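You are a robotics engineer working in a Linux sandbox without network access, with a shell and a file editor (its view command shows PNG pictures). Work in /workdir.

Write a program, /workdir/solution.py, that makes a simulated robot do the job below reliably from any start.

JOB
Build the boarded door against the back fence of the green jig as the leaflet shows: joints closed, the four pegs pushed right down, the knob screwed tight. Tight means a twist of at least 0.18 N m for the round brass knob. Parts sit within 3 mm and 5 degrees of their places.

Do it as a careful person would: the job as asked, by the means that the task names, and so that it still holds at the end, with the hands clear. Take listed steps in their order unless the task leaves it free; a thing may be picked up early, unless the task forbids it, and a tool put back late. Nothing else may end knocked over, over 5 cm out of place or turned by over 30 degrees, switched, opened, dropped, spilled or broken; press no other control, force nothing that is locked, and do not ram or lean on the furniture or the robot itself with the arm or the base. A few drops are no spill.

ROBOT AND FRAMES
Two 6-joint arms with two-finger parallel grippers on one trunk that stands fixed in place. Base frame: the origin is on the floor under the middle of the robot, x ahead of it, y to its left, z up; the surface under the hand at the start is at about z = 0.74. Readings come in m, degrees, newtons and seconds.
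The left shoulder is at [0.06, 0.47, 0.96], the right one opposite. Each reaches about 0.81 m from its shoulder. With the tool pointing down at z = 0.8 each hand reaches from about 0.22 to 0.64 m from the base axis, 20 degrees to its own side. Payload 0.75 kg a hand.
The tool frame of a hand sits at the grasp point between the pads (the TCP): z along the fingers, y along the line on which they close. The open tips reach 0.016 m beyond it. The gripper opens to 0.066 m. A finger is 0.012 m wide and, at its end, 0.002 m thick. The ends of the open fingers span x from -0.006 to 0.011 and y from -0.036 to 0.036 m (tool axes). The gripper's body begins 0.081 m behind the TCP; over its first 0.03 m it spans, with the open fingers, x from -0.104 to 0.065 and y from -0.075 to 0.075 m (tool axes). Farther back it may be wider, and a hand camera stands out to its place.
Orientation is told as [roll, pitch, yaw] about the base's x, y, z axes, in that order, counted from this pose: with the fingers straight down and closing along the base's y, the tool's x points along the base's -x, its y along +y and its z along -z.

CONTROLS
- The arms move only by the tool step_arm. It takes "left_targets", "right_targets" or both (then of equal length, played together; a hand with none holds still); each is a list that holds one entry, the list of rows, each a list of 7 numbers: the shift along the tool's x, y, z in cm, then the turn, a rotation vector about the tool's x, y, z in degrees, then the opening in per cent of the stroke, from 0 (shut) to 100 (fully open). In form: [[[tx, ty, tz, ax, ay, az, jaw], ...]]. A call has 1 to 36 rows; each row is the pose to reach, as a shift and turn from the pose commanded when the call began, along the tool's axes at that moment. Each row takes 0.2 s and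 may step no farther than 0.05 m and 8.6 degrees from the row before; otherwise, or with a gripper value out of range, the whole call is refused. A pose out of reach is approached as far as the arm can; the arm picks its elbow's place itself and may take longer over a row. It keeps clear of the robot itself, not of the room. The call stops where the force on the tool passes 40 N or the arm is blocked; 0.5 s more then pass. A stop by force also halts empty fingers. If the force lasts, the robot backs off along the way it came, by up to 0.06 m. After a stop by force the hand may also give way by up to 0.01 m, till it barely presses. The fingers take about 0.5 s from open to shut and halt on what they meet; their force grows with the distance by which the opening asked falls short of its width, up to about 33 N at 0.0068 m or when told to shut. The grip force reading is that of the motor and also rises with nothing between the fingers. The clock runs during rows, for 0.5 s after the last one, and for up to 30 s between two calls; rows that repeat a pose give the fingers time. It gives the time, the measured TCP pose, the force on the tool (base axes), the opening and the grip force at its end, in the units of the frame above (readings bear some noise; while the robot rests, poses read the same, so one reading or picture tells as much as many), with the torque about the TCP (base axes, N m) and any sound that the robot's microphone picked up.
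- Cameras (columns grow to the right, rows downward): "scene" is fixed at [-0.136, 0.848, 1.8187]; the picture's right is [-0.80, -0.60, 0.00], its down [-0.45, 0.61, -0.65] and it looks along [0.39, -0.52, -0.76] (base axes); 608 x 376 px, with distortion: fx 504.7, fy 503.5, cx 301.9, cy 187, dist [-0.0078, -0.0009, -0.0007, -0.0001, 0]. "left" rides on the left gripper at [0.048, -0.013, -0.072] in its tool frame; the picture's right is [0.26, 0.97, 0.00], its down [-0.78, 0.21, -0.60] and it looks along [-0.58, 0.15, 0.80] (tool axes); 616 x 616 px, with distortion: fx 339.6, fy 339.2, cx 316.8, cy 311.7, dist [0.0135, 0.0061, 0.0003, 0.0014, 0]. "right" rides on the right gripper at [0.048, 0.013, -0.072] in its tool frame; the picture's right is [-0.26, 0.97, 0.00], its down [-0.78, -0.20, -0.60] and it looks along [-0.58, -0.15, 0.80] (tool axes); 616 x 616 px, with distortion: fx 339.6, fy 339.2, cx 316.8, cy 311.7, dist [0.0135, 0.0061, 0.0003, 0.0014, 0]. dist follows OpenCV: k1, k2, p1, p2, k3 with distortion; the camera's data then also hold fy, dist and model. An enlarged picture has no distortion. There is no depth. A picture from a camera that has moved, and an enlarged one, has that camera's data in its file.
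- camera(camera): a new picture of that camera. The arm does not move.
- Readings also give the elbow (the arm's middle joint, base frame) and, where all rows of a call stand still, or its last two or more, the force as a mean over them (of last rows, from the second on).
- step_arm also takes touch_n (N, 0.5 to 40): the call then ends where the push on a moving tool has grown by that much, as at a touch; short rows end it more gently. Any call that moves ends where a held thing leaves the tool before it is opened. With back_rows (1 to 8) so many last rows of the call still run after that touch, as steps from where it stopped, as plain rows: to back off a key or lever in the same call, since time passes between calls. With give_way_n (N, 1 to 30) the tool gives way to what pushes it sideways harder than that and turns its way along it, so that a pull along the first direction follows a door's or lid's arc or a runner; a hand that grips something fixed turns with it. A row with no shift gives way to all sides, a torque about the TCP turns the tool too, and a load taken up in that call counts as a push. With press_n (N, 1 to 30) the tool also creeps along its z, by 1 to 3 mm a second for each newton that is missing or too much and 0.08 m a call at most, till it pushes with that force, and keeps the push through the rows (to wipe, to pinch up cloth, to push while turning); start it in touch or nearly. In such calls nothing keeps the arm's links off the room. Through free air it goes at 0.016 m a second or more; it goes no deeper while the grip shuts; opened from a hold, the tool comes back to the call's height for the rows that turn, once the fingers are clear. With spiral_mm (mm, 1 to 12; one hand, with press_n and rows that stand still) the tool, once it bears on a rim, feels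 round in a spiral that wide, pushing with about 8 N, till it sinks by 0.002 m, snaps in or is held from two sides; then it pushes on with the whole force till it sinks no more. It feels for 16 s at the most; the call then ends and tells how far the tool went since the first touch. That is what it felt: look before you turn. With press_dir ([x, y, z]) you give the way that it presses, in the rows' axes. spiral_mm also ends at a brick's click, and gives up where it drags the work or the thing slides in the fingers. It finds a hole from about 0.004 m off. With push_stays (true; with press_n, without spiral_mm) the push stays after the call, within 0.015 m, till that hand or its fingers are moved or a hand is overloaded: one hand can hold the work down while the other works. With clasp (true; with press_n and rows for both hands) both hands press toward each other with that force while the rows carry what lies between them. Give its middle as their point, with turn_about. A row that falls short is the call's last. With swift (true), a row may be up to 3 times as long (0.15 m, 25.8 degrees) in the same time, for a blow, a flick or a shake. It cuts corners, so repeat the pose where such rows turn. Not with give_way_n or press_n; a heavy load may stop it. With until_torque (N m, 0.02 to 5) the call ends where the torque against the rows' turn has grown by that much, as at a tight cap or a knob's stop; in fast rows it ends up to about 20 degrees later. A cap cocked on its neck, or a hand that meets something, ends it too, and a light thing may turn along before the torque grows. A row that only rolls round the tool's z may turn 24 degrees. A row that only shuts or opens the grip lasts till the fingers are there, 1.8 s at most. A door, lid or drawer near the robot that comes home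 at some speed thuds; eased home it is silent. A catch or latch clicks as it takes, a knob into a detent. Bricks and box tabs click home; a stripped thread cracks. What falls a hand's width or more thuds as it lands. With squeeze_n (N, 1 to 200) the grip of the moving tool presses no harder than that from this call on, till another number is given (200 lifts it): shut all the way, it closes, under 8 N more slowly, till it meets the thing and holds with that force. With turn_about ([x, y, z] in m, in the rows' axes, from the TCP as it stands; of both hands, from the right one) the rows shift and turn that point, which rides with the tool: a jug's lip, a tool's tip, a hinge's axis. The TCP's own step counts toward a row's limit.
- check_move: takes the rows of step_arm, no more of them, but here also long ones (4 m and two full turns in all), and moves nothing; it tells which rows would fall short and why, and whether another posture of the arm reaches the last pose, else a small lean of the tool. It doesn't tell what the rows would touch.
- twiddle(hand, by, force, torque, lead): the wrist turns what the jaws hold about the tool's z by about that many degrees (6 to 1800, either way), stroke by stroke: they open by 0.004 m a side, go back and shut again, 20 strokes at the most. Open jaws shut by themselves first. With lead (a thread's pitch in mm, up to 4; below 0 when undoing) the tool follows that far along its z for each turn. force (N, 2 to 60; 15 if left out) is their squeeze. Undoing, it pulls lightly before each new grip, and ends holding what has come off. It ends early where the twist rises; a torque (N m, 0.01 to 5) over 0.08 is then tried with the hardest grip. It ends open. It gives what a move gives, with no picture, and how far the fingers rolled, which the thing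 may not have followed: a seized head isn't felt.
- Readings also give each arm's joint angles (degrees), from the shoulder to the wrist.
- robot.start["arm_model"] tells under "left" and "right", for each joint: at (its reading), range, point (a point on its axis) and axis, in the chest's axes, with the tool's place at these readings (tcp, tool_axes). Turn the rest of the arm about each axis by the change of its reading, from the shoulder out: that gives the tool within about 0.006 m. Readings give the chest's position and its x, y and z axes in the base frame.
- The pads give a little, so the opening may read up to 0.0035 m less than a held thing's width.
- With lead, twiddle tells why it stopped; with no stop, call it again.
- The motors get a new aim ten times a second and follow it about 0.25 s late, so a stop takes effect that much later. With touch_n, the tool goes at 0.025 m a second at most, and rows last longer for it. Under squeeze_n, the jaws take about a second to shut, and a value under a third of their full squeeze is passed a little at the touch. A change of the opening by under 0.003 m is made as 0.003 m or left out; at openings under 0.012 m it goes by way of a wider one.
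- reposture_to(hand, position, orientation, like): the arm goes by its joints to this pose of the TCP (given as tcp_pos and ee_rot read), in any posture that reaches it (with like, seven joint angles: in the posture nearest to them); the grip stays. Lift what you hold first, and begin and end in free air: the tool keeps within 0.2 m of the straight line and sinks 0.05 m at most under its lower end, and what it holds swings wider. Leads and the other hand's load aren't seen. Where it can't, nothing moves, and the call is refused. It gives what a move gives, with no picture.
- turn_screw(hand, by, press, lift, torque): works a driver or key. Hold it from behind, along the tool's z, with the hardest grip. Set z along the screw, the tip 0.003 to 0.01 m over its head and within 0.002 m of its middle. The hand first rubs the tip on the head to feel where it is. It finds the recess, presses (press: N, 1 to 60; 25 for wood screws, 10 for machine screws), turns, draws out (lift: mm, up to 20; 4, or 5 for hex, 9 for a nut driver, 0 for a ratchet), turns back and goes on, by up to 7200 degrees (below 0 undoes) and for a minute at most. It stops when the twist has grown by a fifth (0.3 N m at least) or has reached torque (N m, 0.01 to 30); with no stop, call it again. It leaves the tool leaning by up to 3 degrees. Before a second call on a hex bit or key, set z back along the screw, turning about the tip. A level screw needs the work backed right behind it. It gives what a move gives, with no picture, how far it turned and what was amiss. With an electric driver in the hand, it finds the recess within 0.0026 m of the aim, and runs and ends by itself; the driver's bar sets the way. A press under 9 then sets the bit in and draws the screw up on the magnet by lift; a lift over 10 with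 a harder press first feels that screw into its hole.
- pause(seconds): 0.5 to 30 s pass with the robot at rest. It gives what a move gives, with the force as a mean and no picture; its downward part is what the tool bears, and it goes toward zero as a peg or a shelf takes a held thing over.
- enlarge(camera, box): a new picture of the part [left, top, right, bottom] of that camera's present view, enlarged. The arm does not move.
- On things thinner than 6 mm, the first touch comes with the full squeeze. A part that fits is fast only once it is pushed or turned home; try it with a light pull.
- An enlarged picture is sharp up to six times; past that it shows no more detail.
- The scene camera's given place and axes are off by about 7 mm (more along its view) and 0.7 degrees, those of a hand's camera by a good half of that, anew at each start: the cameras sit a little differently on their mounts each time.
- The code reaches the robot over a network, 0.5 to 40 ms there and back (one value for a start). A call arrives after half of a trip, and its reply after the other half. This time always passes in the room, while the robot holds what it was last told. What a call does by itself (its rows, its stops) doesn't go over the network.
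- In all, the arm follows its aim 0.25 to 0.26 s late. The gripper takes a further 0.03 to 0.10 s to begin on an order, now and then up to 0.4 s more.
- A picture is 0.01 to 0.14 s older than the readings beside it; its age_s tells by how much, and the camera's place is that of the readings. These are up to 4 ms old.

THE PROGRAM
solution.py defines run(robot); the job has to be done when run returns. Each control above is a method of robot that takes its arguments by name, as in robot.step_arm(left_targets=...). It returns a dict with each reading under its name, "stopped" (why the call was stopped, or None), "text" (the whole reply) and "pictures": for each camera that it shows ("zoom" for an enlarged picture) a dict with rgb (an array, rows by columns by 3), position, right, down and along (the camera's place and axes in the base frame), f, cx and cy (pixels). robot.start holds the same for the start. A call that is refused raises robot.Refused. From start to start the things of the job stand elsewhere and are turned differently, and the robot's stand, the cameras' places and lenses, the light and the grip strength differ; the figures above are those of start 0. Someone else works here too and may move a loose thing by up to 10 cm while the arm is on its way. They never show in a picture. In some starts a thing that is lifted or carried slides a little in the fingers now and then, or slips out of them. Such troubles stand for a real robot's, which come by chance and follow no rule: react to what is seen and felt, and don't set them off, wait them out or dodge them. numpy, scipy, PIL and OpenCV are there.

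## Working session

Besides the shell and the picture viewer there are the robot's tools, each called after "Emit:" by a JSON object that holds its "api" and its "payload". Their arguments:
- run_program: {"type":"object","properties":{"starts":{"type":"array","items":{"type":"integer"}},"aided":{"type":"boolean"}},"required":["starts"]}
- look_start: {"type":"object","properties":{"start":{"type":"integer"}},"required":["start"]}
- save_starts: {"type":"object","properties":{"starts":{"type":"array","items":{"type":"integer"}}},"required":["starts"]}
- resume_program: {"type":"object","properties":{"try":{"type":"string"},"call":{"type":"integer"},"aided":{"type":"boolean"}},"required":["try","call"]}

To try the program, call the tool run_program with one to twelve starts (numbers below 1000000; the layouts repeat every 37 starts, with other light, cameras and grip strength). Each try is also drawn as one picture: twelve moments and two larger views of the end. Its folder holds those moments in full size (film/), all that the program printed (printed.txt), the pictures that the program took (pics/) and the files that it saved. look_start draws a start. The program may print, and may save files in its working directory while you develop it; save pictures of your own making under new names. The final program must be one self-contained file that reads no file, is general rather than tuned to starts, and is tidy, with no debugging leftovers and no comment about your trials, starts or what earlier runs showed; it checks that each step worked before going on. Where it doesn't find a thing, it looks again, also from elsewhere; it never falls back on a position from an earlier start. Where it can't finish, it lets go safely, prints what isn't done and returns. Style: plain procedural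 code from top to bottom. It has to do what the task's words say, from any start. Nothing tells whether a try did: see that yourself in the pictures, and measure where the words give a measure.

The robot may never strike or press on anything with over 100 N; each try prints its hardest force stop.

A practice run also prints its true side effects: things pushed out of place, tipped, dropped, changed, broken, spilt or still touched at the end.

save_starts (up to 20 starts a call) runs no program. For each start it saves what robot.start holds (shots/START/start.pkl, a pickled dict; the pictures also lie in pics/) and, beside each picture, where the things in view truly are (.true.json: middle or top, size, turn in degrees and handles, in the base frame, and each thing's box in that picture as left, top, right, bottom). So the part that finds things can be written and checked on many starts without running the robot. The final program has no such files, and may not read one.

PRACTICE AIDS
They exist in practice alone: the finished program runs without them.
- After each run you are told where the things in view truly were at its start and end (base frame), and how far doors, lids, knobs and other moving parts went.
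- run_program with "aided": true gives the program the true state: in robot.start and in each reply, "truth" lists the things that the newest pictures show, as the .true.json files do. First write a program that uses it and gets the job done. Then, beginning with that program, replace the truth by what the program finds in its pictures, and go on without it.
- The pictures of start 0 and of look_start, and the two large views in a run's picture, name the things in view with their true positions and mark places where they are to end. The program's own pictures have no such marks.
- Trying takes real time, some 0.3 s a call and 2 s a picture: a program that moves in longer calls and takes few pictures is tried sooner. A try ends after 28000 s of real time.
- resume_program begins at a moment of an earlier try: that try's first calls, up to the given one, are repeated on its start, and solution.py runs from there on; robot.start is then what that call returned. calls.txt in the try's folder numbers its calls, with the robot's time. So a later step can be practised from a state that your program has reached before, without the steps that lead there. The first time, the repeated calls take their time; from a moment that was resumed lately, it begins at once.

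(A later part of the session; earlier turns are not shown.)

```bash
cd /workdir && sed -n 961,1480p solution.py
```

```text
def tool_at(tip, yaw, lean, roll=0.0):
    """The tool's pose with the middle of its fingertips at that point."""
    axes = rz(yaw) @ rx(roll) @ ry(lean) @ DOWN
    return frame(tip - axes @ TIP, axes)


def random_axes(most_tilt):
    bearing, yaw = RANDOM.uniform(-np.pi, np.pi, 2)
    return rz(bearing) @ ry(most_tilt * RANDOM.random() ** 0.7) @ rz(yaw) @ DOWN


def finger_points(opening, shares=(0, 0.1, 0.2, 0.3, 0.4, 0.55, 0.75, 1, 1.3, 1.7)):
    return np.vstack([finger(opening, side, share) for share in shares for side in (-1, 1)])


def obstacles(ignore=()):
    """The faces of all that stands about, and where each solid's faces begin."""
    solids = [(TABLE_TOP, frame()), (PLATFORM, frame())]
    if 'jig' in things and 'leaflet' not in things:
        solids.append((LEAFLET_ROOM, pose_of('jig')))
    solids += [(solid, pose_of(name)) for name in things for solid in SHAPES[name]['solids']
               if name not in ignore and not things[name]['held_by']]
    normals = [solid['normals'] @ pose[:3, :3].T for solid, pose in solids]
    offsets = [solid['offsets'] + n @ pose[:3, 3] for (solid, pose), n in zip(solids, normals)]
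    return np.vstack(normals), np.concatenate(offsets), np.cumsum([0] + [*map(len, offsets)])[:-1]


def gaps(points, world):
    """How far each point is from the nearest obstacle."""
    normals, offsets, firsts = world
    return np.maximum.reduceat(points @ normals.T - offsets, firsts, axis=1).min(1)


def strain(hand, pose):
    """A cost that grows toward the ends of the joints' ranges; a straight wrist needs more room to roll."""
    q = readings_for(hand, pose)
    room = np.minimum(q - JOINT_LOW, JOINT_HIGH - q)
    room[5] -= 5 * DEG * (1 / max(np.sin(q[4]), 0.2) - 1)
    return np.exp(-room / (9 * DEG)).sum() if room.min() > 0 else np.inf


def in_reach(hand, pose):
    """The pose, leant outward by a few degrees where the arm would be too straight to be steady."""
    outward = unit((pose[:3, 3] - SHOULDER[hand]) * [1, 1, 0])
    for lean in np.arange(14) * DEG:
        leant = frame(pose[:3, 3], turn_between(-UP, np.sin(lean) * outward - np.cos(lean) * UP) @ pose[:3, :3])
        if readings_for(hand, leant)[2] > JOINT_LOW[2] + 13 * DEG * (lean < 4.5 * DEG):
            break
    return leant


def trouble_at(hand, pose, opening, world, room=2 * MM):
    """The cost of a pose: the arm's strain, the hand's lack of room, and earlier bumps there."""
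    cost = strain(hand, pose) + 2 * sum(np.linalg.norm(pose[:2, 3] - bump) < 12 * MM for bump in bumps)
    if cost < np.inf:
        fingers = gaps(apply(pose, finger_points(opening)), world).min()
        body = gaps(apply(pose, BODY), world).min()
        cost += 0.4 * (max(0, room - fingers) + max(0, 7 * MM - body)) / MM
        cost += 0.15 * max(0, 15 * MM + room - body) / MM
    return cost


def cheapest(options, what):
    """The option with the least cost, which comes first in each."""
    best = min(options, key=lambda option: option[0], default=[np.inf])
    if best[0] > 20:
        raise Trouble('no way to ' + what)
    return best[1:]


def distance_to(hand, pose):
    return np.abs(readings_for(hand, pose) - arms[hand]['q']) @ [1, 1, 1, 0.5, 0.5, 0.3]


def raised(pose, height):
    return shifted(pose, height * UP)


def held_by(hand):
    return [name for name in things if things[name]['held_by'] == hand]


def points_on(hand):
    """Points on a hand and on what it holds, in the tool's axes."""
    points = [finger_points(arms[hand]['opening'], (0, 0.5, 1)), BODY]
    for name in held_by(hand):
        box = [(x, y, z) for x in np.linspace(-0.5, 0.5, 9) for y in (-0.5, 0.5) for z in (0, 1)]
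        points.append(apply(inverse(tool_pose(hand)) @ pose_of(name), box * SHAPES[name]['size']))
    return np.vstack(points)


def cruise(hand, goal):
    """Take the tool over the things until it is above a pose.

    A load could roll or turn over if it fell, so it is carried slowly, and close over what lies below."""
    points, world, loaded = points_on(hand), obstacles(), bool(held_by(hand))
    tops = relief(1) if loaded else np.full(CELLS.shape[:2], CRUISING, np.float32)
    pace = 14 if loaded else 35
    if BARS.keys() & held_by(hand):
        tops, pace = tops.clip(PLATE) + 4 * MM, 20
    floor = np.max([grown(tops, 12 + 5 * k) + (14 - 10 * k) * MM for k in range(1 + 4 * loaded)], 0)

    def lifted(pose, dip=0.0):
        low = apply(pose, points)
        return raised(pose, max(-dip, (height_in(floor, low).clip(max=CRUISING) - low[:, 2]).max()))

    if off_by(hand, lifted(tool_pose(hand))) > 5 * MM:
        go(hand, lifted(tool_pose(hand)))
    options, end, dip = [], lifted(goal), loaded * 0.7 * np.linalg.norm((goal - tool_pose(hand))[:2, 3])
    for level, bow in ((1, 0), (1, 0.04), (1, 0.1), (0.6, 0), (0.6, 0.05), (0, 0), (0, 0.06)):
        inward = bow * unit((SHOULDER[hand] - goal[:3, 3]) * [1, 1, 0])
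        path = way_to(hand, end, readings_for(hand, end), pace * MM, level, lambda pose, share: lifted(
            shifted(pose, np.sin(np.pi * share) * inward), dip * min(share, 1 - share)))
        beyond = max(np.max([JOINT_LOW - path, path - JOINT_HIGH]) - 3 * DEG, 0)
        gap = min(gaps(apply(tool_pose(hand, q), points), world).min() for q in path)
        options.append((beyond / DEG + 0.3 * max(0, 12 * MM - gap) / MM + 2 * (1 - level) + 5 * bow, path))
        if options[-1][0] < 0.6:
            break
    follow(hand, min(options, key=lambda option: option[0])[1])
    learn(hand)


def travel(hand, goal, within=4 * MM):
    """Take the tool to a pose, with the other arm at rest."""
    other = HANDS[hand == 'left']
    if off_by(other, rest_pose(other)) > 0.08:
        cruise(other, rest_pose(other))
    if off_by(hand, goal) > 0.02:
        cruise(hand, goal)
    if off_by(hand, goal) > within:
        go(hand, goal, within)


def viewpoints(hands, points, distance, steep, bearing):
    """Hands and poses, with their costs, from which the camera shows these points."""
    world, middle, options = obstacles(), points.mean(0), []
    before = np.reshape([camera_of(glance)[:3, 3] for glance in glances[-3:]], (-1, 3))
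    for hand in hands:
        arm, eye = arms[hand], mount(hand)
        for _ in range(700):
            axes = random_axes(50 * DEG)
            ray = axes @ eye[:3, :3] @ unit(np.r_[RANDOM.normal([0, 0.15], 0.15), 1])
            pose = frame(middle - distance * RANDOM.uniform(0.9, 1.2) * ray - axes @ eye[:3, 3], axes)
            cost = trouble_at(hand, pose, STROKE, world, 25 * MM)
            if cost == np.inf:
                continue
            cost += 0.3 * max(0, CRUISING - apply(pose, finger_points(STROKE, [0]))[:, 2].min()) / MM
            seen = apply(inverse(pose @ eye), points)
            cost += 5 * (1 - lookup(arm['window']['clear'], project(arm['window'], seen)).mean())
            cost += ((np.arcsin(-ray[2]) - steep) / (22 * DEG)) ** 2 + 0.25 * distance_to(hand, pose)
            cost += 0.8 * np.exp(-((before - (pose @ eye)[:3, 3]) ** 2).sum(1) / (0.4 * distance) ** 2).sum()
            if bearing is not None:
                cost += 2 * (1 + np.cos(np.arctan2(ray[1], ray[0]) - bearing))
            options.append((cost, hand, pose))
    return [option for option in options if option[0] < 20]


def look_at(points, distance, steep=70 * DEG, bearing=None, hands=HANDS):
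    """A picture of these points, from that far, that steeply and from that side."""
    hand, pose = cheapest(viewpoints(hands, np.array(points), distance, steep, bearing)
                          or viewpoints(hands, np.array(points), distance + 0.15, steep, bearing), 'look there')
    travel(hand, pose, 0.02)
    set_jaws(hand, STROKE)
    return look(hand)


def corners_of(*names):
    return np.vstack([apply(pose_of(name), solid['corners'])
                      for name in names for solid in SHAPES[name]['solids']])


# ------------------------------------------------------------ finding things
# Glances at the table are drawn into charts, seen from above.  A chart suggests
# where a thing is, and a close look at its edges confirms that.

CELL = 2 * MM
CORNER = np.array([0.14, -0.76])
CELLS = CORNER + CELL * np.dstack(np.mgrid[:360, :780])
DOT = dict(size=np.zeros(3), solids=[prism(circle(0, 0, 2.5), 0, 1)])


def in_jig(x, y, z=0.0, yaw=0.0):
    """A pose given in millimetres and degrees in the jig's axes."""
    return pose_of('jig') @ frame(np.array([x, y, z]) * MM, rz(yaw * DEG))


def jig_place(name, point=(0, 0, 0)):
    """Where a point of a thing is, in millimetres in the jig's axes."""
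    return apply(inverse(pose_of('jig')) @ pose_of(name), np.array(point) * MM) / MM


def sight_of(glance, points):
    """The pixels of these points in a glance, and how well it shows each."""
    camera = camera_of(glance)
    seen = apply(inverse(camera), points)
    pixels, distance = project(glance, seen), np.linalg.norm(seen, axis=-1)
    steep = (camera[2, 3] - points[..., 2]) / distance
    return pixels, (lookup(glance['clear'], pixels) * ramp(steep, 0.3, 0.8)
                    * (seen[..., 2] > 0.03) * 0.33 / distance)


def fill(image, corners, value):
    hull = cv2.convexHull((16 * corners).clip(-1e5, 1e5).round().astype(np.int32))
    cv2.fillConvexPoly(image, hull, value, shift=4)


def known_solids():
    """The colour and the corners of each solid that stands on the table, the low ones first."""
    solids = [(solid['colour'] or SHAPES[name]['colour'], apply(pose_of(name), solid['corners']))
              for name in things if not things[name]['held_by'] for solid in SHAPES[name]['solids']]
    return sorted(solids, key=lambda solid: solid[1][:, 2].max())


def unexplained(colour):
    """The glances, less those parts where a known thing could pass for that colour."""
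    alike = [corners + 5 * MM * np.sign(corners - corners.mean(0)) for own, corners in known_solids()
             if own in (colour, 'fence', 'brass', 'warm') or (colour == 'warm' and own != 'green')]
    rest = [dict(glance, clear=glance['clear'].copy()) for glance in glances]
    for glance in rest:
        to_camera = inverse(camera_of(glance))
        for corners in alike:
            seen = apply(to_camera, corners)
            if seen[:, 2].max() > 0.03:
                fill(glance['clear'], project(glance, seen), 0)
    return rest


def colour_at(views, colour, points):
    """From -1 to 1: do the views show that colour at these points?  0 if unseen."""
    total = weight = 0
    for view in views:
        pixels, share = sight_of(view, points)
        total = total + share * (lookup(view[colour], pixels) / np.float32(127.5) - 1)
        weight = weight + share
    return total / np.maximum(weight, 0.6)


def track_others(view, name=None):
    """Track all things but one; a bar on the table may have been pushed aside."""
    others = [other for other in things if other != name]
    seen = track(view, others)
    for other in others:
        if (other in BARS and other not in seen and pose_of(other)[2, 3] < TABLE + 3 * MM
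                and in_sight(view, other) >= 60):
            track_best(view, other, [(None, lying(5, 4)), (None, lying(14, 9))], 0.75)


def sweep(middle, reach):
    """Look over the table around a point until it has been seen from two sides."""
    spots = np.array([in_jig(x, y, 0)[:3, 3] for x in range(-290, 200, 40) for y in range(-570, 520, 40)
                      if x < 60 or abs(y) > 200])
    spots = spots[np.linalg.norm(spots[:, :2] - middle[:2], axis=1) < reach]
    wanted = np.full(len(spots), 1.1) - sum(sight_of(glance, spots)[1] for glance in glances)
    for _ in range(16):
        if (wanted > 0.5).sum() <= 0.02 * len(spots):
            break
        near = np.linalg.norm(spots[:, None] - spots, axis=2) < 0.17
        left_first = 1 + 0.8 * spots[:, 1]
        patch = near[np.argmax(near @ wanted.clip(0, 1) * left_first)] & (wanted > 0)
        view = look_at(spots[patch], 0.33)
        track_others(view)
        wanted -= np.maximum(sight_of(glances[-1], spots)[1], 0.3 * patch)


def grown(image, cells):
    return cv2.dilate(image, cv2.getStructuringElement(cv2.MORPH_ELLIPSE, (2 * cells + 1,) * 2))


def relief(tallest=34 * MM):
    """For each cell, the height of the table or of the known things up to that tall."""
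    heights = np.full(CELLS.shape[:2], TABLE, np.float32)
    for _, corners in known_solids():
        if corners[:, 2].max() < TABLE + tallest:
            fill(heights, (corners[:, 1::-1] - CORNER[::-1]) / CELL, corners[:, 2].max())
    return heights


def height_in(heights, points):
    """What a chart of heights gives under these points."""
    rows, columns = ((points[:, :2] - CORNER) / CELL).round().clip(0, np.array(heights.shape) - 1).astype(int).T
    return heights[rows, columns].astype(float)


def chart(colour, rise):
    """Where that colour is, so high over the ground, apart from the known things."""
    picture = colour_at(unexplained(colour), colour, np.dstack([CELLS, relief() + rise]))
    if 'jig' in things:
        x, y = (CELLS - pose_of('jig')[:2, 3]).transpose(2, 0, 1)
        picture[(x < -0.33) | (y < -0.64) | (y > 0.55)] = -1
    return picture.astype(np.float32)


def best_places(picture, shape, yaws, count):
    """The merits, places and yaws at which a shape's footprint fits a chart best."""
    half = int(max(np.linalg.norm(solid['corners'], axis=1).max() for solid in shape['solids']) / CELL) + 9
    merits, turns, places = np.full(picture.shape, -9.0), np.zeros(picture.shape), []
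    for yaw in yaws:
        inside = np.zeros((2 * half + 1,) * 2, np.float32)
        for solid in shape['solids']:
            fill(inside, (solid['corners'] @ rz(yaw).T)[:, 1::-1] / CELL + half, 1)
        rim = grown(inside, 7) - grown(inside, 2)
        merit = cv2.filter2D(picture, -1, inside / inside.sum() - 0.6 * rim / rim.sum(),
                             borderType=cv2.BORDER_CONSTANT)
        turns[merit > merits] = yaw
        merits = np.maximum(merits, merit)
    for _ in range(count):
        cell = np.unravel_index(merits.argmax(), merits.shape)
        places.append((merits[cell], *CELLS[cell], turns[cell]))
        merits[np.linalg.norm(CELLS - CELLS[cell], axis=2) < 15 * MM + 0.2 * shape['size'][0]] = -9
    return places


def flat_guesses(name):
    """Likely poses of a thing that lies flat."""
    shape = SHAPES[name]
    places = best_places(chart(shape['colour'], shape['size'][2]), shape, np.arange(0, 180, 3) * DEG, 3)
    return [frame([x, y, height_in(relief(), np.array([[x, y]]))[0]], rz(yaw))
            for merit, x, y, yaw in places if merit > 0.4]


# Points on a peg or the knob and points beside it: across it and along it, in millimetres.
PROBES = {
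    'peg': ([(0, z) for z in (4.3, 9.4, 14.4, 19.4, 24.5, 29, 33)], [(12, 25), (-12, 25), (0, 45), (0, -9)]),
    'knob': ([(0, 3), (0, 12), (0, 20), (0, 27), (5, 4), (-5, 4), (11, 22), (-11, 22)],
             [(13, 4), (-13, 4), (13, 11), (-13, 11), (19, 22), (-19, 22), (0, 37), (0, -7)]),
}


def upright_or_fallen(name, spot):
    """The merit and pose at which the glances best show a peg or the knob near a spot."""
    (width, _, length), colour = SHAPES[name]['size'], SHAPES[name]['colour']
    count = 5000
    tilt = np.where(RANDOM.random(count) < 0.25, 0, RANDOM.uniform(25, 110, count).clip(0, 90)) * DEG
    bearing = RANDOM.uniform(0, 2 * np.pi, count)
    axes = np.c_[np.sin(tilt) * np.cos(bearing), np.sin(tilt) * np.sin(bearing), np.cos(tilt)]
    across = np.c_[-np.sin(bearing), np.cos(bearing), np.zeros(count)]
    feet = spot[:2] + RANDOM.normal(0, 2.5 * MM, (count, 2))
    feet -= axes[:, :2] * RANDOM.uniform(0, length, (count, 1))
    ground = height_in(relief(), feet)
    sunk = (name in PEGS) & (np.abs(ground - TABLE - 18 * MM) < MM) & (tilt == 0)
    lift = 5 * np.sin(tilt) if name in PEGS else np.maximum(8 * np.sin(tilt), 14 * np.sin(tilt) - 17 * np.cos(tilt))
    feet = np.c_[feet, ground + (lift - 12 * sunk) * MM]
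    on, beside = (feet[:, None] + MM * np.array(probes) @ np.stack([across, axes], 1)
                  for probes in PROBES[name.split()[0]])
    seen, around = colour_at(unexplained(colour), colour, on), colour_at(glances, colour, beside)
    seen[sunk, :2] = seen[sunk, 2:4]
    merit = seen.mean(1) - 0.1 * around[:, -2:].sum(1) + 0.1 * (tilt == 0)
    merit -= 0.3 * around[:, :2].max(1) if name in PEGS else 0.5 * around[:, :-2].mean(1)
    best = np.argsort(-merit)[:8]
    best = best[axes[best] @ axes[best[0]] > 0.95]
    return merit[best[0]], pointing(feet[best].mean(0), unit(axes[best].mean(0)))


def small_guesses(name):
    """Likely poses of a peg or the knob."""
    width, _, length = SHAPES[name]['size']
    spots = [place[1:3] for rise in (0.7 * length, 0.35 * length, 0.5 * width)
             for place in best_places(chart(SHAPES[name]['colour'], rise), DOT, [0], 4)]
    guesses = []
    for merit, pose in sorted((upright_or_fallen(name, np.array(spot)) for spot in spots),
                              key=lambda guess: -guess[0]):
        if merit > 0.3 and all(np.linalg.norm((pose - other)[:3, 3]) > 2 * width for other in guesses):
            guesses.append(pose)
    return guesses[:4]


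def guesses_for(name):
    """Likely poses of a thing; the rose and the knob are first sought on their block's posts."""
    guesses = []
    for x in (-30, 30) if name in ('rose', 'knob') and 'knob block' in things else ():
        pose = pose_of('knob block') @ frame([x * MM, 0, 26 * MM])
        rim = apply(pose, [(*point, SHAPES[name]['size'][2] / MM - 3) for point in circle(0, 0, 11)] * np.array(MM))
        taken = any(np.linalg.norm((pose_of(other) - pose)[:3, 3]) < 0.02 for other in ('rose', 'knob') if other in things)
        guesses.append((-1 if taken else colour_at(glances, 'warm', rim).mean(), x, pose))
    guesses = [pose for merit, _, pose in sorted(guesses, reverse=True) if merit > 0]
    return guesses + (small_guesses(name) if name in (*PEGS, 'knob') else flat_guesses(name))


def shade(view, name, points):
    """How light points of a thing are, given in millimetres; nan where they are hidden."""
    seen = apply(scene_in(view, [name])[0][1], np.reshape(points, (-1, 3)) * MM)
    pixels = project(view, seen)
    shown = (lookup(view['clear'], pixels) > 0.9) & (cast(seen, scene_in(view, things))[0] > 1)
    light = np.log(lookup(view['rgb'], pixels).clip(0).mean(1) + 3)
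    return np.where(shown, light, np.nan).reshape(np.shape(points)[:-1])


def side_evidence(view, name):
    """Above zero where the view shows the holes or the groove on the side they are drawn on."""
    if 'stile' in name:
        mirrored, holes = shade(view, name, [[(x + dx, y, 20) for x in (-110, 110) for dx in (-2, 0, 2)]
                                             for y in (-6, 6)])
        return np.nanmedian(mirrored - holes) if np.isfinite(mirrored - holes).mean() > 0.3 else 0.0
    side = np.sign(inverse(scene_in(view, [name])[0][1])[1, 3])
    top, lip, groove, foot = shade(view, name, [[(x, 20 * side, z) for x in range(-50, 51, 5)]
                                                for z in (17.5, 15, 11.8, 7)])
    shown = np.isfinite(top + lip + groove + foot)
    return side * (max(0, np.median((lip - groove)[shown])) - 0.045) if shown.mean() > 0.3 else 0.0


def lay_flat(name, height, doubt):
    pose = pose_of(name)
    anchor(name, frame([*pose[:2, 3], height], rz(heading(pose))), doubt)


def turn_round(name, turn, doubt):
    anchor(name, pose_of(name) @ turn, doubt)


def find_side(name, view):
    """Turn the drawing of a stile or a rail the way the part itself lies."""
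    evidence = side_evidence(view, name) if 'stile' in name else 0.0
    for count, side in enumerate((1, -1, 1, -1)):
        if abs(evidence) > 0.15 or (count == 2 and abs(evidence) > 0.05):
            break
        face = apply(pose_of(name), [(x * MM, 20 * side * MM, 15 * MM) for x in (-60, 0, 60)])
        view = (look_at(face, 0.17, 35 * DEG, heading(pose_of(name)) + side * np.pi / 2)
                if 'rail' in name else look_at(corners_of(name), 0.22))
        if track(view, [name]):
            evidence += side_evidence(view, name)
    if evidence < 0:
        turn_round(name, frame(axes=rz(np.pi)), lying(1.5, 1))


def find_point(name):
    """Turn the drawing of a fallen peg end for end if that fits it better."""
    swap, doubt, evidence = frame(SHAPES[name]['size'] * UP, rx(np.pi)), spread(1.5, 2), 0.0
    for _ in range(3):
        view = look_at(corners_of(name), 0.13, 60 * DEG)
        for sign in (1, -1):
            evidence += sign * measure(view, [name])['found'][0]
            turn_round(name, swap, doubt)
        if abs(evidence) > 0.2:
            break
    if evidence < 0:
        turn_round(name, swap, doubt)


def ways_to_rest(name, guess):
    """Merits, poses and doubts to try for a large thing: flat, propped up, rolled, or on its edge."""
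    half = frame(SHAPES[name]['size'][2] / 2 * UP)
    rolled = [(0, 6), (0, 20), (25, 18), (-25, 18), (50, 16), (-50, 16), (90, 10), (-90, 10)]
    return [(0, guess, lying(5, 2.5))] + [
        (-0.18, raised(guess @ half @ frame(axes=rx(roll * DEG)) @ inverse(half), rise * MM),
         spread(7, np.array([9, 5, 5]))) for roll, rise in (rolled if name in BARS else rolled[:1])]


def refined(view, name, ways, shrink):
    """The best of these ways to rest, each fitted to one more view and credited with that fit."""
    fitted = []
    for merit, pose, doubt in ways:
        anchor(name, pose, doubt)
        fit = measure(view, [name]) if in_sight(view, name) >= 20 else None
        gain = fit['found'][0] - 0.003 * fit['surprise'] if fit else 0
        fitted.append((merit + gain, pose @ twist(fit['step']), shrink * doubt) if gain > 0.55
                      else (merit + 0.55, pose, doubt))
    return sorted(fitted, key=lambda way: -way[0])[:6]


def confirm_large(name, guess):
    """Look closely at a guess; unless the thing plainly lies flat there, look from both sides too."""
    ways = ways_to_rest(name, guess)
    anchor(name, *ways[0][1:])
    for count, bearing in enumerate((None, heading(guess) + np.pi / 2, heading(guess) - np.pi / 2)):
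        view = look_at(corners_of(name), 0.12 + 0.4 * SHAPES[name]['size'][0], 65 * DEG, bearing)
        track_others(view, name)
        if track_best(view, name, [(guess, lying(5, 2.5))], 0.85):
            break
        ways = refined(view, name, ways, 0.7 if count else 0.4)
        anchor(name, *ways[0][1:])
        if ways[0][0] < (0, 1.12, 1.95)[count]:
            return False
    else:
        under = apply(pose_of(name), SHAPES[name]['solids'][0]['corners'] * [1, 1, 0])
        if name not in BARS or under[:, 2].max() < guess[2, 3] + 6 * MM:
            lay_flat(name, guess[2, 3], lying(3, 1.5))
        track(view, [name])
    if ('stile' in name or 'rail' in name) and pose_of(name)[2, 2] > 0.4:
        find_side(name, view)
    return True


def ways_to_lie(name, guess):
    """Poses and doubts to try for a small thing; a fallen knob may point another way."""
    if guess[2, 2] > 0.99:
        return [(guess, lying(3, 0))] + [(raised(guess, 3 * MM), spread(3, 10))] * (name == 'rose')
    middle = frame(apply(guess, SHAPES[name]['size'] * UP / 2))
    return [(middle @ frame(axes=rz(turn * DEG)) @ inverse(middle) @ guess, spread(3, np.array([10, 10, 0])))
            for turn in ([0] if name in PEGS else [0, 180, 40, -40])]


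def track_small(view, name, options):
    """Track a peg, the rose or the knob; a fit that lies sunk in something is a false one."""
    before, size = (state.copy(), covariance.copy(), things[name]), SHAPES[name]['size']
    faint = name == 'knob' and pose_of(name)[2, 2] < 0.9
    if (track_best(view, name, options, 0.58 if faint else 0.7)
            and gaps(apply(pose_of(name), [0.75 * size * UP]), obstacles([name]))[0] > 0.15 * size.min()):
        return True
    state[:], covariance[:], things[name] = before
    return False


def confirm_small(name, guess):
    """Look at a guess from several sides: do two views in a row show the thing there?"""
    middle, hit = apply(guess, SHAPES[name]['size'] * UP / 2), False
    for count in range(5):
        view = look_at(middle + 20 * MM * np.r_[np.eye(3), -np.eye(3)], 0.15, 55 * DEG)
        track_others(view, name)
        if hit and track_small(view, name, [(None, spread(0, 0)), (None, spread(1.5, 6))]):
            if name in PEGS and pose_of(name)[2, 2] < 0.95:
                find_point(name)
            return True
        things.pop(name, None)
        merit, better = (1 - 0.3 * count, guess) if name == 'rose' else upright_or_fallen(name, middle)
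        anchor(name, better, lying(3, 0))
        standing = ways_to_lie(name, guess) if name == 'knob' and guess[2, 2] > 0.99 else []
        hit = merit > 0.3 and track_small(view, name, standing + ways_to_lie(name, better))
        if count and not hit and merit < 0.3 + 0.25 * count:
```

```bash
cd /workdir && sed -n 1481,1990p solution.py
```

```text
            break
    return False


def find(name):
    """Find a thing: in the latest glances, else near where it last was, else anywhere."""
    lost = name in things
    middle = pose_of(name if lost else 'jig')[:3, 3]
    for reach in (0.2, 0.35, 2) if lost else (0, 2, 2):
        things.pop(name, None)
        if reach:
            glances.clear()
            sweep(middle, reach)
        for guess in guesses_for(name):
            if (confirm_small if name in (*PEGS, 'rose', 'knob') else confirm_large)(name, guess):
                return
            del things[name]
    raise Trouble('the %s cannot be found' % name)


def find_again(name):
    """Find a thing that may not be where it was; its block may have been moved with it."""
    if name in BARS and name in things and pose_of(name)[2, 3] < PLATE + 3 * MM:
        view = look_at(corners_of(name), 0.24)
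        track(view, ['jig'])
        if track_best(view, name, [(None, lying(2, 1)), (None, lying(6, 5))], 0.75):
            return
    block = 'peg block' if name in PEGS else 'knob block' if name in ('rose', 'knob') else None
    lost = [name]
    if block in things and not track(look_at(corners_of(block), 0.2), [block]):
        to_block = inverse(pose_of(block))
        riders = [other for other in (*PEGS, 'knob', 'rose') if other in things
                  and np.all(np.abs(to_block @ pose_of(other))[:2, 3] < SHAPES[block]['size'][:2] / 2)]
        for rider in riders:
            del things[rider]
        lost = [block] + riders + lost * (name not in riders)
    for other in lost:
        find(other)


def find_jig():
    plate = dict(SHAPES['jig'], solids=[prism(rect(-265, 0, -140, 140), 0, 1)])
    for hand in HANDS:
        for x, y, z in ((0.38, 0.12, 1.0), (0.34, 0.2, 1.08), (0.4, 0.05, 1.05)):
            travel(hand, frame([x, y * SIDE[hand], z], rz(-15 * DEG * SIDE[hand]) @ ry(20 * DEG) @ DOWN), 0.02)
            view = look(hand)
            if hand == 'left' or 'jig' not in things:
                _, x, y, _ = best_places(chart('green', PLATE - TABLE), plate, [0], 1)[0]
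                anchor('jig', frame([x, y, PLATE]), lying(25, 2))
                if not track(view, ['jig'], 0.65):
                    del things['jig']
                    continue
            elif not track(view, ['jig'], 0.65):
                continue
            for steep in (55, 75):
                track(look_at(corners_of('jig'), 0.3, steep * DEG, hands=[hand]), ['jig'])
            break
    if 'jig' not in things:
        raise Trouble('the jig cannot be found')


def find_leaflet():
    """Find the leaflet behind the jig, to keep clear of it."""
    picture = np.minimum(1, 2.5 * chart('warm', 12 * MM) + 1.5)
    x, y = (CELLS - pose_of('jig')[:2, 3]).transpose(2, 0, 1)
    picture[(x < 0.02) | (x > 0.18) | (np.abs(y) > 0.4)] = 0
    _, x, y, yaw = best_places(picture, SHAPES['leaflet'], np.arange(-14, 15) * DEG, 1)[0]
    guess = frame([x, y, TABLE], rz(yaw))
    for _ in range(3):
        things.pop('leaflet', None)
        view = look_at(apply(guess, [(0, y, 0) for y in (-0.24, -0.18, 0, 0.18, 0.24)]), 0.36, 50 * DEG)
        track(view, list(things))
        anchor('leaflet', guess, spread(np.array([10, 30, 0.1]), np.array([0.05, 0.05, 1.5])))
        if track(view, ['leaflet'], 0.55):
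            break


def swap_names(one, other):
    poses = pose_of(one), pose_of(other)
    anchor(one, poses[1], lying(2, 1))
    anchor(other, poses[0], lying(2, 1))


def survey():
    """Find the jig and all that stands about it; a small part that does not show is sought in its turn."""
    find_jig()
    sweep(pose_of('jig')[:3, 3], 2)
    for name in [*SHAPES, *BARS]:
        try:
            if name not in things:
                find_leaflet() if name == 'leaflet' else find(name)
        except FAILURES as trouble:
            print('While looking about, %s.' % trouble)
            things.pop(name, None)
            free_hands()
    if any(name not in things for name in BARS):
        raise Trouble('a part of the door is missing')
    stud = [colour_at(glances, 'wood', apply(pose_of(name), np.outer([26, 29, 32], UP) * MM)).mean()
            for name in ('plain stile', 'studded stile')]
    if stud[0] < stud[1]:
        swap_names('plain stile', 'studded stile')
    for one, other in (('left rail', 'right rail'), ('first pale board', 'last pale board')):
        if jig_place(one)[1] < jig_place(other)[1]:
            swap_names(one, other)


# ----------------------------------------------------------- picking things up

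OPENINGS = [(0, 58 * MM), (0.2, 53 * MM), (0.6, 49 * MM), (1.2, 46 * MM)]


def plan_grip(name, grips, routes):
    """Costs, hands, grips and openings that suit a bar's place, each with its best route."""
    world, pose, options = obstacles([name]), pose_of(name), []
    for hand in HANDS:
        for cost, grip in grips:
            if strain(hand, pose @ grip) == np.inf:
                continue
            here, opening = min((trouble_at(hand, pose @ grip, opening, world, 3.5 * MM) + extra, opening)
                                for extra, opening in OPENINGS)
            there, route = min((sum(trouble_at(hand, place @ grip, OPENINGS[-1][1], world)
                                    for place in route), i) for i, route in enumerate(routes))
            cramped = gaps(apply(pose @ grip, finger_points(opening)), world).min() < 1.5 * MM
            options.append((cost + here + there + 5 * cramped, hand, grip, opening, route))
    return options


def bar_grips(name):
    """Grips to carry a bar with: near its middle, leaning along it, and either way round."""
    best = 48 * SIDE[name.split()[0]] if 'rail' in name else 0
    return [(((along - best) / 35) ** 2 + (lean / 35) ** 2,
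             tool_at(np.array([along, 0, 6.5 + abs(lean) / 20]) * MM, yaw, lean * DEG))
            for along in ([best] if best else range(-45, 46, 15))
            for lean in range(-35, 36, 7) for yaw in (0, np.pi)]


def drag_grips(name):
    """Grips that will do to drag a bar: anywhere along it, shallow, or tilted across it."""
    reach, _, top = SHAPES[name]['solids'][0]['corners'].max(0) / MM - [12, 0, 0]
    return [((along / 150) ** 2 + (lean / 45) ** 2 + extra,
             tool_at(np.array([along, 0, height]) * MM, yaw, lean * DEG, roll * DEG))
            for along in np.linspace(-reach, reach, 9) for lean in range(-36, 37, 12) for yaw in (0, np.pi)
            for extra, roll, height in ((0, 0, 7), (0.5, 0, top - 5.5), (1, -12, 10.5), (1, 12, 10.5))]


def width_in(hand, name):
    """A thing's size along the line on which the fingers close."""
    return SHAPES[name]['size'][np.abs(tool_pose(hand)[:3, 1] @ pose_of(name)[:3, :3]).argmax()]


def close_on(hand, name):
    """Shut the jaws on a thing, and make sure that they stop at its width, or at a bar's diagonal."""
    set_jaws(hand, 0)
    call('pause', seconds=0.5)
    askew = name in BARS and np.abs(tool_pose(hand)[:3, 1] @ pose_of(name)[:3, :3]).max() < 0.96
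    if not -4.5 * MM < arms[hand]['opening'] - width_in(hand, name) < (3 + 5 * askew) * MM:
        raise Trouble('the fingers missed the ' + name)
    pose = inverse(tool_pose(hand)) @ pose_of(name)
    pose[1, 3] -= apply(pose, SHAPES[name]['size'][2] * (0.5 if name in BARS else 0.7) * UP)[1]
    anchor(name, tool_pose(hand) @ pose, spread(1.2, 1.5), hand)
    things[name]['taken_from'] = pose_of(name)


def see_in_hand(view, name):
    """Measure a held thing, allowing for its having slid in the fingers."""
    doubts = [spread(0.2, 0.3), spread(2, 4), spread(np.array([SHAPES[name]['size'][0] * 50 + 3, 4, 4]), 10)]
    if not track_best(view, name, [(None, doubt) for doubt in doubts]):
        raise Trouble('the %s is not seen in the hand' % name)


def let_go(hand, name, opening, doubt):
    pose = pose_of(name)
    set_jaws(hand, opening)
    anchor(name, pose, doubt)


# ------------------------------------------------------------------- the bars
# For each: its place and yaws in the jig, the x from which it comes in, the x at
# which it is set down before its joint, and how far the hand can slide it.

BARS = {
    'plain stile': dict(x=-20, y=0, yaws=[90], start=-172, down=-105, held=-37),
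    'left rail': dict(x=-100, y=110, yaws=[180], start=-165, down=-135, held=-100),
    'right rail': dict(x=-100, y=-110, yaws=[0], start=-165, down=-135, held=-100),
    'first pale board': dict(x=-60, y=0, yaws=[90, -90], start=-216, down=-186, held=-77),
    'dark board': dict(x=-100, y=0, yaws=[90, -90], start=-216, down=-186, held=-117),
    'last pale board': dict(x=-140, y=0, yaws=[90, -90], start=-216, down=-186, held=-157),
    'studded stile': dict(x=-180, y=0, yaws=[-90], start=-226, down=-218, held=-196),
}
AHEAD = np.array([1.0, 0.0, 0.0])


def built_before(name):
    return list(BARS)[:list(BARS).index(name)]


def lane(name):
    """The y in the jig at which a bar meets those that are already there."""
    if name == 'plain stile':
        return 0.0
    if 'rail' in name:
        return BARS[name]['y'] + jig_place('plain stile')[1]
    return (jig_place('left rail', (60, 0, 0))[1] + jig_place('right rail', (-60, 0, 0))[1]) / 2


def grip_bar(hand, name, grip, opening):
    """Check from above that a bar is still there, and shut the jaws on it."""
    across = (pose_of(name) @ grip)[:3, 1]
    above = unit(UP - across[2] * across)
    travel(hand, shifted(pose_of(name) @ grip, 45 * MM * above))
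    set_jaws(hand, opening)
    view = look(hand)
    track_others(view, name)
    if not track_loose(view, name):
        raise Trouble('the %s is not there' % name)
    go(hand, shifted(pose_of(name) @ grip, 20 * MM * above), 1.2 * MM)
    go(hand, pose_of(name) @ grip, 2 * MM, 12 * MM)
    close_on(hand, name)


def plan_shift(hand, name, grip, routes):
    """A place where a bar has room and is in easy reach: a free drag away, or on the jig's plate."""
    world, pose, options = obstacles([name]), pose_of(name), []
    outline = SHAPES[name]['points'][SHAPES[name]['points'][:, 2] == 0] + 6 * MM * UP
    beside = MM * np.array([(x, y, 8) for x in (-48, 0, 48) for y in (-30, 30)])
    next_grips = [(taker, other) for taker in HANDS for cost, other in bar_grips(name)[::3]
                  if cost + min(sum(strain(taker, place @ other) for place in route) for route in routes) < 2.5]

    def dragged(move):
        pivot = (pose @ grip)[:3, 3]
        return frame(pivot + [*move[:2], 0], rz(move[2])) @ frame(-pivot) @ pose

    moves = RANDOM.normal(size=(3000, 3)) * [0.1, 0.1, 35 * DEG] * RANDOM.uniform(0.05, 1.1, (3000, 1))
    places = [(np.linalg.norm(move * [10, 10, 1]), dragged(move), move) for move in moves]
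    if routes[0] and np.all(np.abs(apply(grip, TIP)) < np.array([62, 1, 8]) * MM):
        places += [(3, in_jig(x, y, 0, yaw), None)
                   for x, y, yaw in RANDOM.uniform([-200, -70, -180], [-100, 70, 180], (600, 3))]
    for cost, place, move in places:
        x, y, _ = (place - pose_of('jig'))[:3, 3]
        if x > -0.27 and abs(y) < 0.48 and strain(hand, place @ grip) < 1.5:
            cost += 8 - gaps(apply(place, beside), world).min() / MM
            cost += 3 * min([strain(taker, place @ other) for taker, other in next_grips]
                            + [15 * np.linalg.norm(place[:3, 3] - SHOULDER[hand])])
            options.append((cost, place, move))
    least = min(gaps(apply(pose, outline), world).min() - 0.5 * MM, 5 * MM)
    for _, place, move in sorted(options, key=lambda option: option[0]):
        way = [place] if move is None else (dragged(share * move) for share in np.linspace(1, 0, 25))
        if all(gaps(apply(step, outline), world).min() > least
               and trouble_at(hand, step @ grip, 44 * MM, world, 0) < 4 for step in way):
            return place
    raise Trouble('there is no room for the ' + name)


def make_room(name, routes):
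    """Bring a bar that lies hard against something, or far off, to a better place."""
    hand, grip, opening, _ = cheapest(plan_grip(name, drag_grips(name), [[]]), 'reach the ' + name)
    place = plan_shift(hand, name, grip, routes)
    grip_bar(hand, name, grip, opening)
    ground = PLATE if place[2, 3] > TABLE + 6 * MM else TABLE
    if ground == PLATE:
        travel(hand, holding_at(hand, name, raised(place, 15 * MM)))
        see_in_hand(look(hand), name)
    glide(hand, holding_at(hand, name, raised(place, 1.2 * MM)), 6 * MM)
    let_go(hand, name, 56 * MM, lying(3, 3))
    lay_flat(name, ground, lying(3, 3))
    go(hand, raised(tool_pose(hand), 35 * MM), pace=12 * MM)
    find_again(name)


def neighbours(name):
    """The bars on the table that lie within a finger's thickness of this one."""
    points = apply(pose_of(name), SHAPES[name]['points'])
    return [other for other in BARS if other != name and pose_of(other)[2, 3] < TABLE + 3 * MM
            and gaps(points[points[:, 2] > TABLE + 8 * MM], obstacles(things.keys() - {other})).min() < 7 * MM]


def lay_over(name):
    """Take a rolled bar by its width, its diagonal or its thickness, and let it tip flat onto the jig's plate."""
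    side, (_, width, thickness) = np.sign(pose_of(name)[2, 1]), SHAPES[name]['size']
    grips = [(cost, frame(thickness / 2 * UP, rx(-side * turn)) @ raised(grip, -depth * MM))
             for turn, depth in ((0, 10), (np.arctan2(thickness, width), 11), (np.pi / 2, 0))
             for cost, grip in bar_grips(name)]
    edge = frame([0, -side * width / 2, 0])
    places = [(in_jig(-228, y, 0, yaw), edge @ frame(axes=rx(side * roll * DEG)) @ inverse(edge))
              for y in (-40, 0, 40) for yaw in (90, -90) for roll in (0, 25, 47)]
    options = plan_grip(name, grips, [[flat @ tip] for flat, tip in places])
    if neighbours(name) and all(option[0] > 6 for option in options):
        make_room(neighbours(name)[0], [[]])
        return find(name)
    hand, grip, opening, route = cheapest(options, 'lay the %s over' % name)
    flat, tip = places[route]
    grip_bar(hand, name, grip, opening)
    travel(hand, holding_at(hand, name, raised(flat @ tip, 15 * MM)))
    see_in_hand(look(hand), name)
    glide(hand, holding_at(hand, name, flat @ tip), 4 * MM)
    set_jaws(hand, arms[hand]['opening'] + 18 * MM)
    anchor(name, flat, lying(5, 3))
    glide(hand, tool_pose(hand) @ frame(-45 * MM * UP), 6 * MM)
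    find(name)


def take_bar(name):
    """Grip a bar so that it can be brought into its lane; gives the hand and the yaw for that."""
    bar = BARS[name]
    for shifts in range(4):
        routes = [[in_jig(x, lane(name), 0, yaw) for x in (bar['start'], bar['down'] + 19)]
                  for yaw in bar['yaws']]
        options = plan_grip(name, bar_grips(name), routes)
        if any(option[0] < 6 for option in options) or shifts == 3:
            break
        if abs(pose_of(name)[2, 1]) > 0.25:
            lay_over(name)
        elif pose_of(name)[2, 3] < TABLE + 5 * MM:
            make_room(name, routes)
        else:
            break
    hand, grip, opening, route = cheapest(options, 'take the ' + name)
    grip_bar(hand, name, grip, opening)
    return hand, bar['yaws'][route]


def holding_at(hand, name, place):
    """The tool's pose that brings a held thing to that place."""
    return place @ inverse(pose_of(name)) @ tool_pose(hand)


def skew_of(name):
    """By how many degrees a bar is turned from the way it belongs, and that yaw."""
    return min(((wrap(heading(pose_of(name)) - heading(in_jig(0, 0, 0, yaw))) / DEG, yaw)
                for yaw in BARS[name]['yaws']), key=lambda pair: abs(pair[0]))


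def engaged(name):
    """Whether a bar lies in its lane and has entered its joint."""
    x, y, z = jig_place(name)
    return x > BARS[name]['down'] + 12 and abs(y - lane(name)) < 6 and abs(z) < 3 and abs(skew_of(name)[0]) < 9


def in_lane(hand, name, x, aside=0.0, z=-1.0, skew=0.0):
    """The tool's pose that brings a held bar to that x in its lane."""
    return holding_at(hand, name, in_jig(x, lane(name) + aside, z, skew_of(name)[1] + skew))


def draw_out(hand, name):
    """Free a held bar that is caught in its lane; a wedged board is turned on until it is loose."""
    (x, y, z), skew = jig_place(name), skew_of(name)[0]
    if BARS[name]['down'] < x < 0 and abs(y - lane(name)) < 15 and abs(z) < 3 and abs(skew) < 30:
        wedged = 'board' in name and abs(skew) > 9
        glide(hand, in_lane(hand, name, x - 40, 0, 0, 38 * np.sign(skew)) if wedged
              else in_lane(hand, name, BARS[name]['down'] - 3, z=0), 4 * MM)


def feed(hand, name):
    """Carry a held bar along its lane, just over the plate; if it catches, back off and try beside."""
    bar = BARS[name]
    for aside in (0, 2, -2, 0):
        go(hand, in_lane(hand, name, bar['start'], aside, z=4), 1.2 * MM, 8 * MM)
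        for x in np.arange(bar['down'], bar['start'], -15)[::-1]:
            glide(hand, in_lane(hand, name, x, aside, z=3), 6 * MM)
            if jig_place(name)[0] < x - 6:
                break
        else:
            return
    raise Trouble('the %s catches in its lane' % name)


def lay_in_lane(hand, name, yaw):
    """Set a held bar down before its joint, and take it again lying flat."""
    bar, fixed = BARS[name], ['jig'] + built_before(name)
    for height in (24, 12):
        travel(hand, holding_at(hand, name, in_jig(bar['start'], lane(name), height, yaw)), 3 * MM)
        view = look(hand)
        track(view, fixed)
        see_in_hand(view, name)
    feed(hand, name)
    glide(hand, in_lane(hand, name, bar['down'], z=0.5), 3 * MM)
    let_go(hand, name, 46 * MM, lying(1.5, 1))
    lay_flat(name, PLATE, lying(1.5, 1))
    track(look(hand), fixed + [name])
    close_on(hand, name)


def enter(hand, name):
    """Bring a held bar through the mouth of its joint; says whether it went in.

    A board goes in with one end first, and bears on that rail while the other end follows."""
    down = BARS[name]['down']
    for side, wider in ((1, 0), (-1, 0), (1, 1.3), (-1, 1.3), (1, 2.6)):
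        side *= SIDE[hand]
        stages = ([(-3.5, 1.5 + wider, 5), (7, 1.5 + wider, 5), (7.5, -3 - wider, 5), (19, -2.5, 0)]
                  if 'board' in name else [(1, 0.7 + wider, 0), (19, 0.7 + wider, 0)])
        for ahead, aside, skew in stages:
            glide(hand, in_lane(hand, name, down + ahead, side * aside, skew=side * skew), 3 * MM,
                  (ahead > 10) * AHEAD)
        if jig_place(name)[0] > down + 14:
            return True
        glide(hand, in_lane(hand, name, down), 3 * MM)
    return False


def slide_in(hand, name):
    """Slide a held bar into its joint as far as the hand can go, and let go."""
    bar, moving = BARS[name], enter(hand, name)
    deepest = max([x for x in np.arange(bar['held'], bar['down'], -5)
                   if strain(hand, in_lane(hand, name, x)) < 1.2], default=bar['down'])
    while moving and jig_place(name)[0] < deepest - 2.5:
        x = jig_place(name)[0]
        glide(hand, in_lane(hand, name, min(deepest, x + 32)), 5 * MM, AHEAD)
        moving = jig_place(name)[0] > x + 0.7 * min(deepest - x, 32)
    if 'rail' in name and engaged(name):
        glide(hand, in_lane(hand, name, jig_place(name)[0] + 2), MM, 10 * AHEAD)
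    glide(hand, in_lane(hand, name, jig_place(name)[0], 2 * np.sign(bar['y'])), MM)
    let_go(hand, name, 47 * MM, lying(1.5, 1))
    lay_flat(name, PLATE, lying(2, 1))
    go(hand, raised(tool_pose(hand), 35 * MM))


def plan_push(name, start, end, top, square):
    """The hand, opening and poses for a push; two spread fingertips keep a bar square."""
    world, options = obstacles([name]), []
    for hand in HANDS:
        for count in range(400):
            opening = 62 * MM * (square and count < 100)
            axes = (rz(heading(pose_of('jig'))) @ ry(RANDOM.uniform(-42, 42) * DEG) @ rz(count * np.pi) @ DOWN
                    if opening else random_axes(42 * DEG))
            tips = finger_points(opening, np.linspace(0, 0.8, 17)) @ axes.T
            lift = 6.5 * MM - tips[:, 2].min()
            low = tips[tips[:, 2] + lift < top * MM]
            nose = low[low[:, 0] > low[:, 0].max() - MM].mean(0) * [1, not opening, 0]
            poses = [frame(in_jig(x, start[1])[:3, 3] + lift * UP - nose, axes)
                     for x in (start[0] - 8, end)]
            cost = trouble_at(hand, poses[0], opening, world) + strain(hand, poses[1])
            cost += 2 * axes[0, 1] ** 2 + ((axes[0, 2] - 0.3) / 0.4) ** 2 + 5 * (square and not opening)
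            cost += 2 * axes[1, 2] ** 2 + 0.3 * distance_to(hand, poses[0])
            options.append((cost, hand, opening, *poses))
    return cheapest(options, 'push the ' + name)


def push(name, start, end, top, squeeze, square=False):
    """Push a bar at a point of its near face, in jig millimetres; gives how far it fell short."""
    hand, opening, behind, home = plan_push(name, start, end, top, square)
    travel(hand, raised(behind, 25 * MM))
    set_jaws(hand, opening)
    go(hand, behind, 2 * MM, 12 * MM)
    short = home[0, 3] - tool_pose(hand)[0, 3]
    for rest in np.arange(short - 30 * MM, -35 * MM, -25 * MM).clip(-1.5 * MM):
        glide(hand, shifted(home, -rest * AHEAD), 6 * MM, AHEAD)
        short = home[0, 3] - tool_pose(hand)[0, 3]
        if rest < 0 or short > rest + 9 * MM:
            break
    if squeeze and short < 6 * MM:
        glide(hand, shifted(home, (3 * MM - short) * AHEAD), MM, squeeze * AHEAD)
        short = home[0, 3] - tool_pose(hand)[0, 3]
    glide(hand, shifted(tool_pose(hand), -8 * MM * AHEAD), 4 * MM)
    go(hand, raised(tool_pose(hand), 30 * MM), 4 * MM)
    if squeeze and short < -10 * MM:
        raise Trouble('the fingers did not meet the ' + name)
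    return short / MM


def track_in_jig(view, name):
    """Track a bar that may have shifted in its lane; a fit beyond its place is a false one."""
    before = pose_of(name)
    if track_loose(view, name) and jig_place(name)[0] < BARS[name]['x'] + 2.5:
        return True
    anchor(name, before, lying(2, 1))
    return False


def covers_plate(view, name):
    """Whether a view shows something else than the green plate where a bar should be."""
    top = SHAPES[name]['size'] * [(x, y, 1) for x in np.linspace(-0.3, 0.3, 9) for y in (-0.2, 0.2)]
    return colour_at([view], 'green', apply(pose_of(name), top)).mean() < 0


def inspect(name):
    """Measure a bar that is in the jig, together with those that are there before it."""
    names = built_before(name) + [name]
    for other in names:
        loosen(other, lying(1, 0.5))
    for _ in range(4):
        view = look_at(corners_of(*names), 0.26)
        seen = track(view, ['jig'] + names, 0.7)
        seen += [other for other in names if other not in seen and track_in_jig(view, other)]
        if name in seen and covers_plate(view, name):
            return
    raise Trouble('the %s is not where it was put' % name)


def shortfalls(name):
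    """How far from home a cross bar is 70 mm to the left and to the right of its middle."""
    places = np.array([jig_place(name, (along, 0, 0)) for along in (-70, 70)])
    return BARS[name]['x'] - places[np.argsort(-places[:, 1]), 0]


def seat_bar(name):
    """Push a cross bar home: at its middle while it is square, else at the end that lags."""
    bar, top = BARS[name], SHAPES[name]['size'][2] / MM
    for _ in range(8):
        short = shortfalls(name)
        if short.max() < 1.5:
            return
        if not engaged(name):
            break
        side = np.sign(short[0] - short[1]) * (np.ptp(short) > min(6, short.min() + 1))
        behind, goal = (short.max(), max(0, short.min() - 3)) if side else (short.mean() + np.ptp(short) / 4, 0)
        left = goal + max(0, push(name, (bar['x'] - 20 - behind, lane(name) + 70 * side),
                                  bar['x'] - 20 - goal, top, 0 if goal > 2 else 12, not side))
        short = np.array([short[0] if side < 0 else left, short[1] if side > 0 else left])
        anchor(name, in_jig(bar['x'] - short.mean(), lane(name), 0,
```

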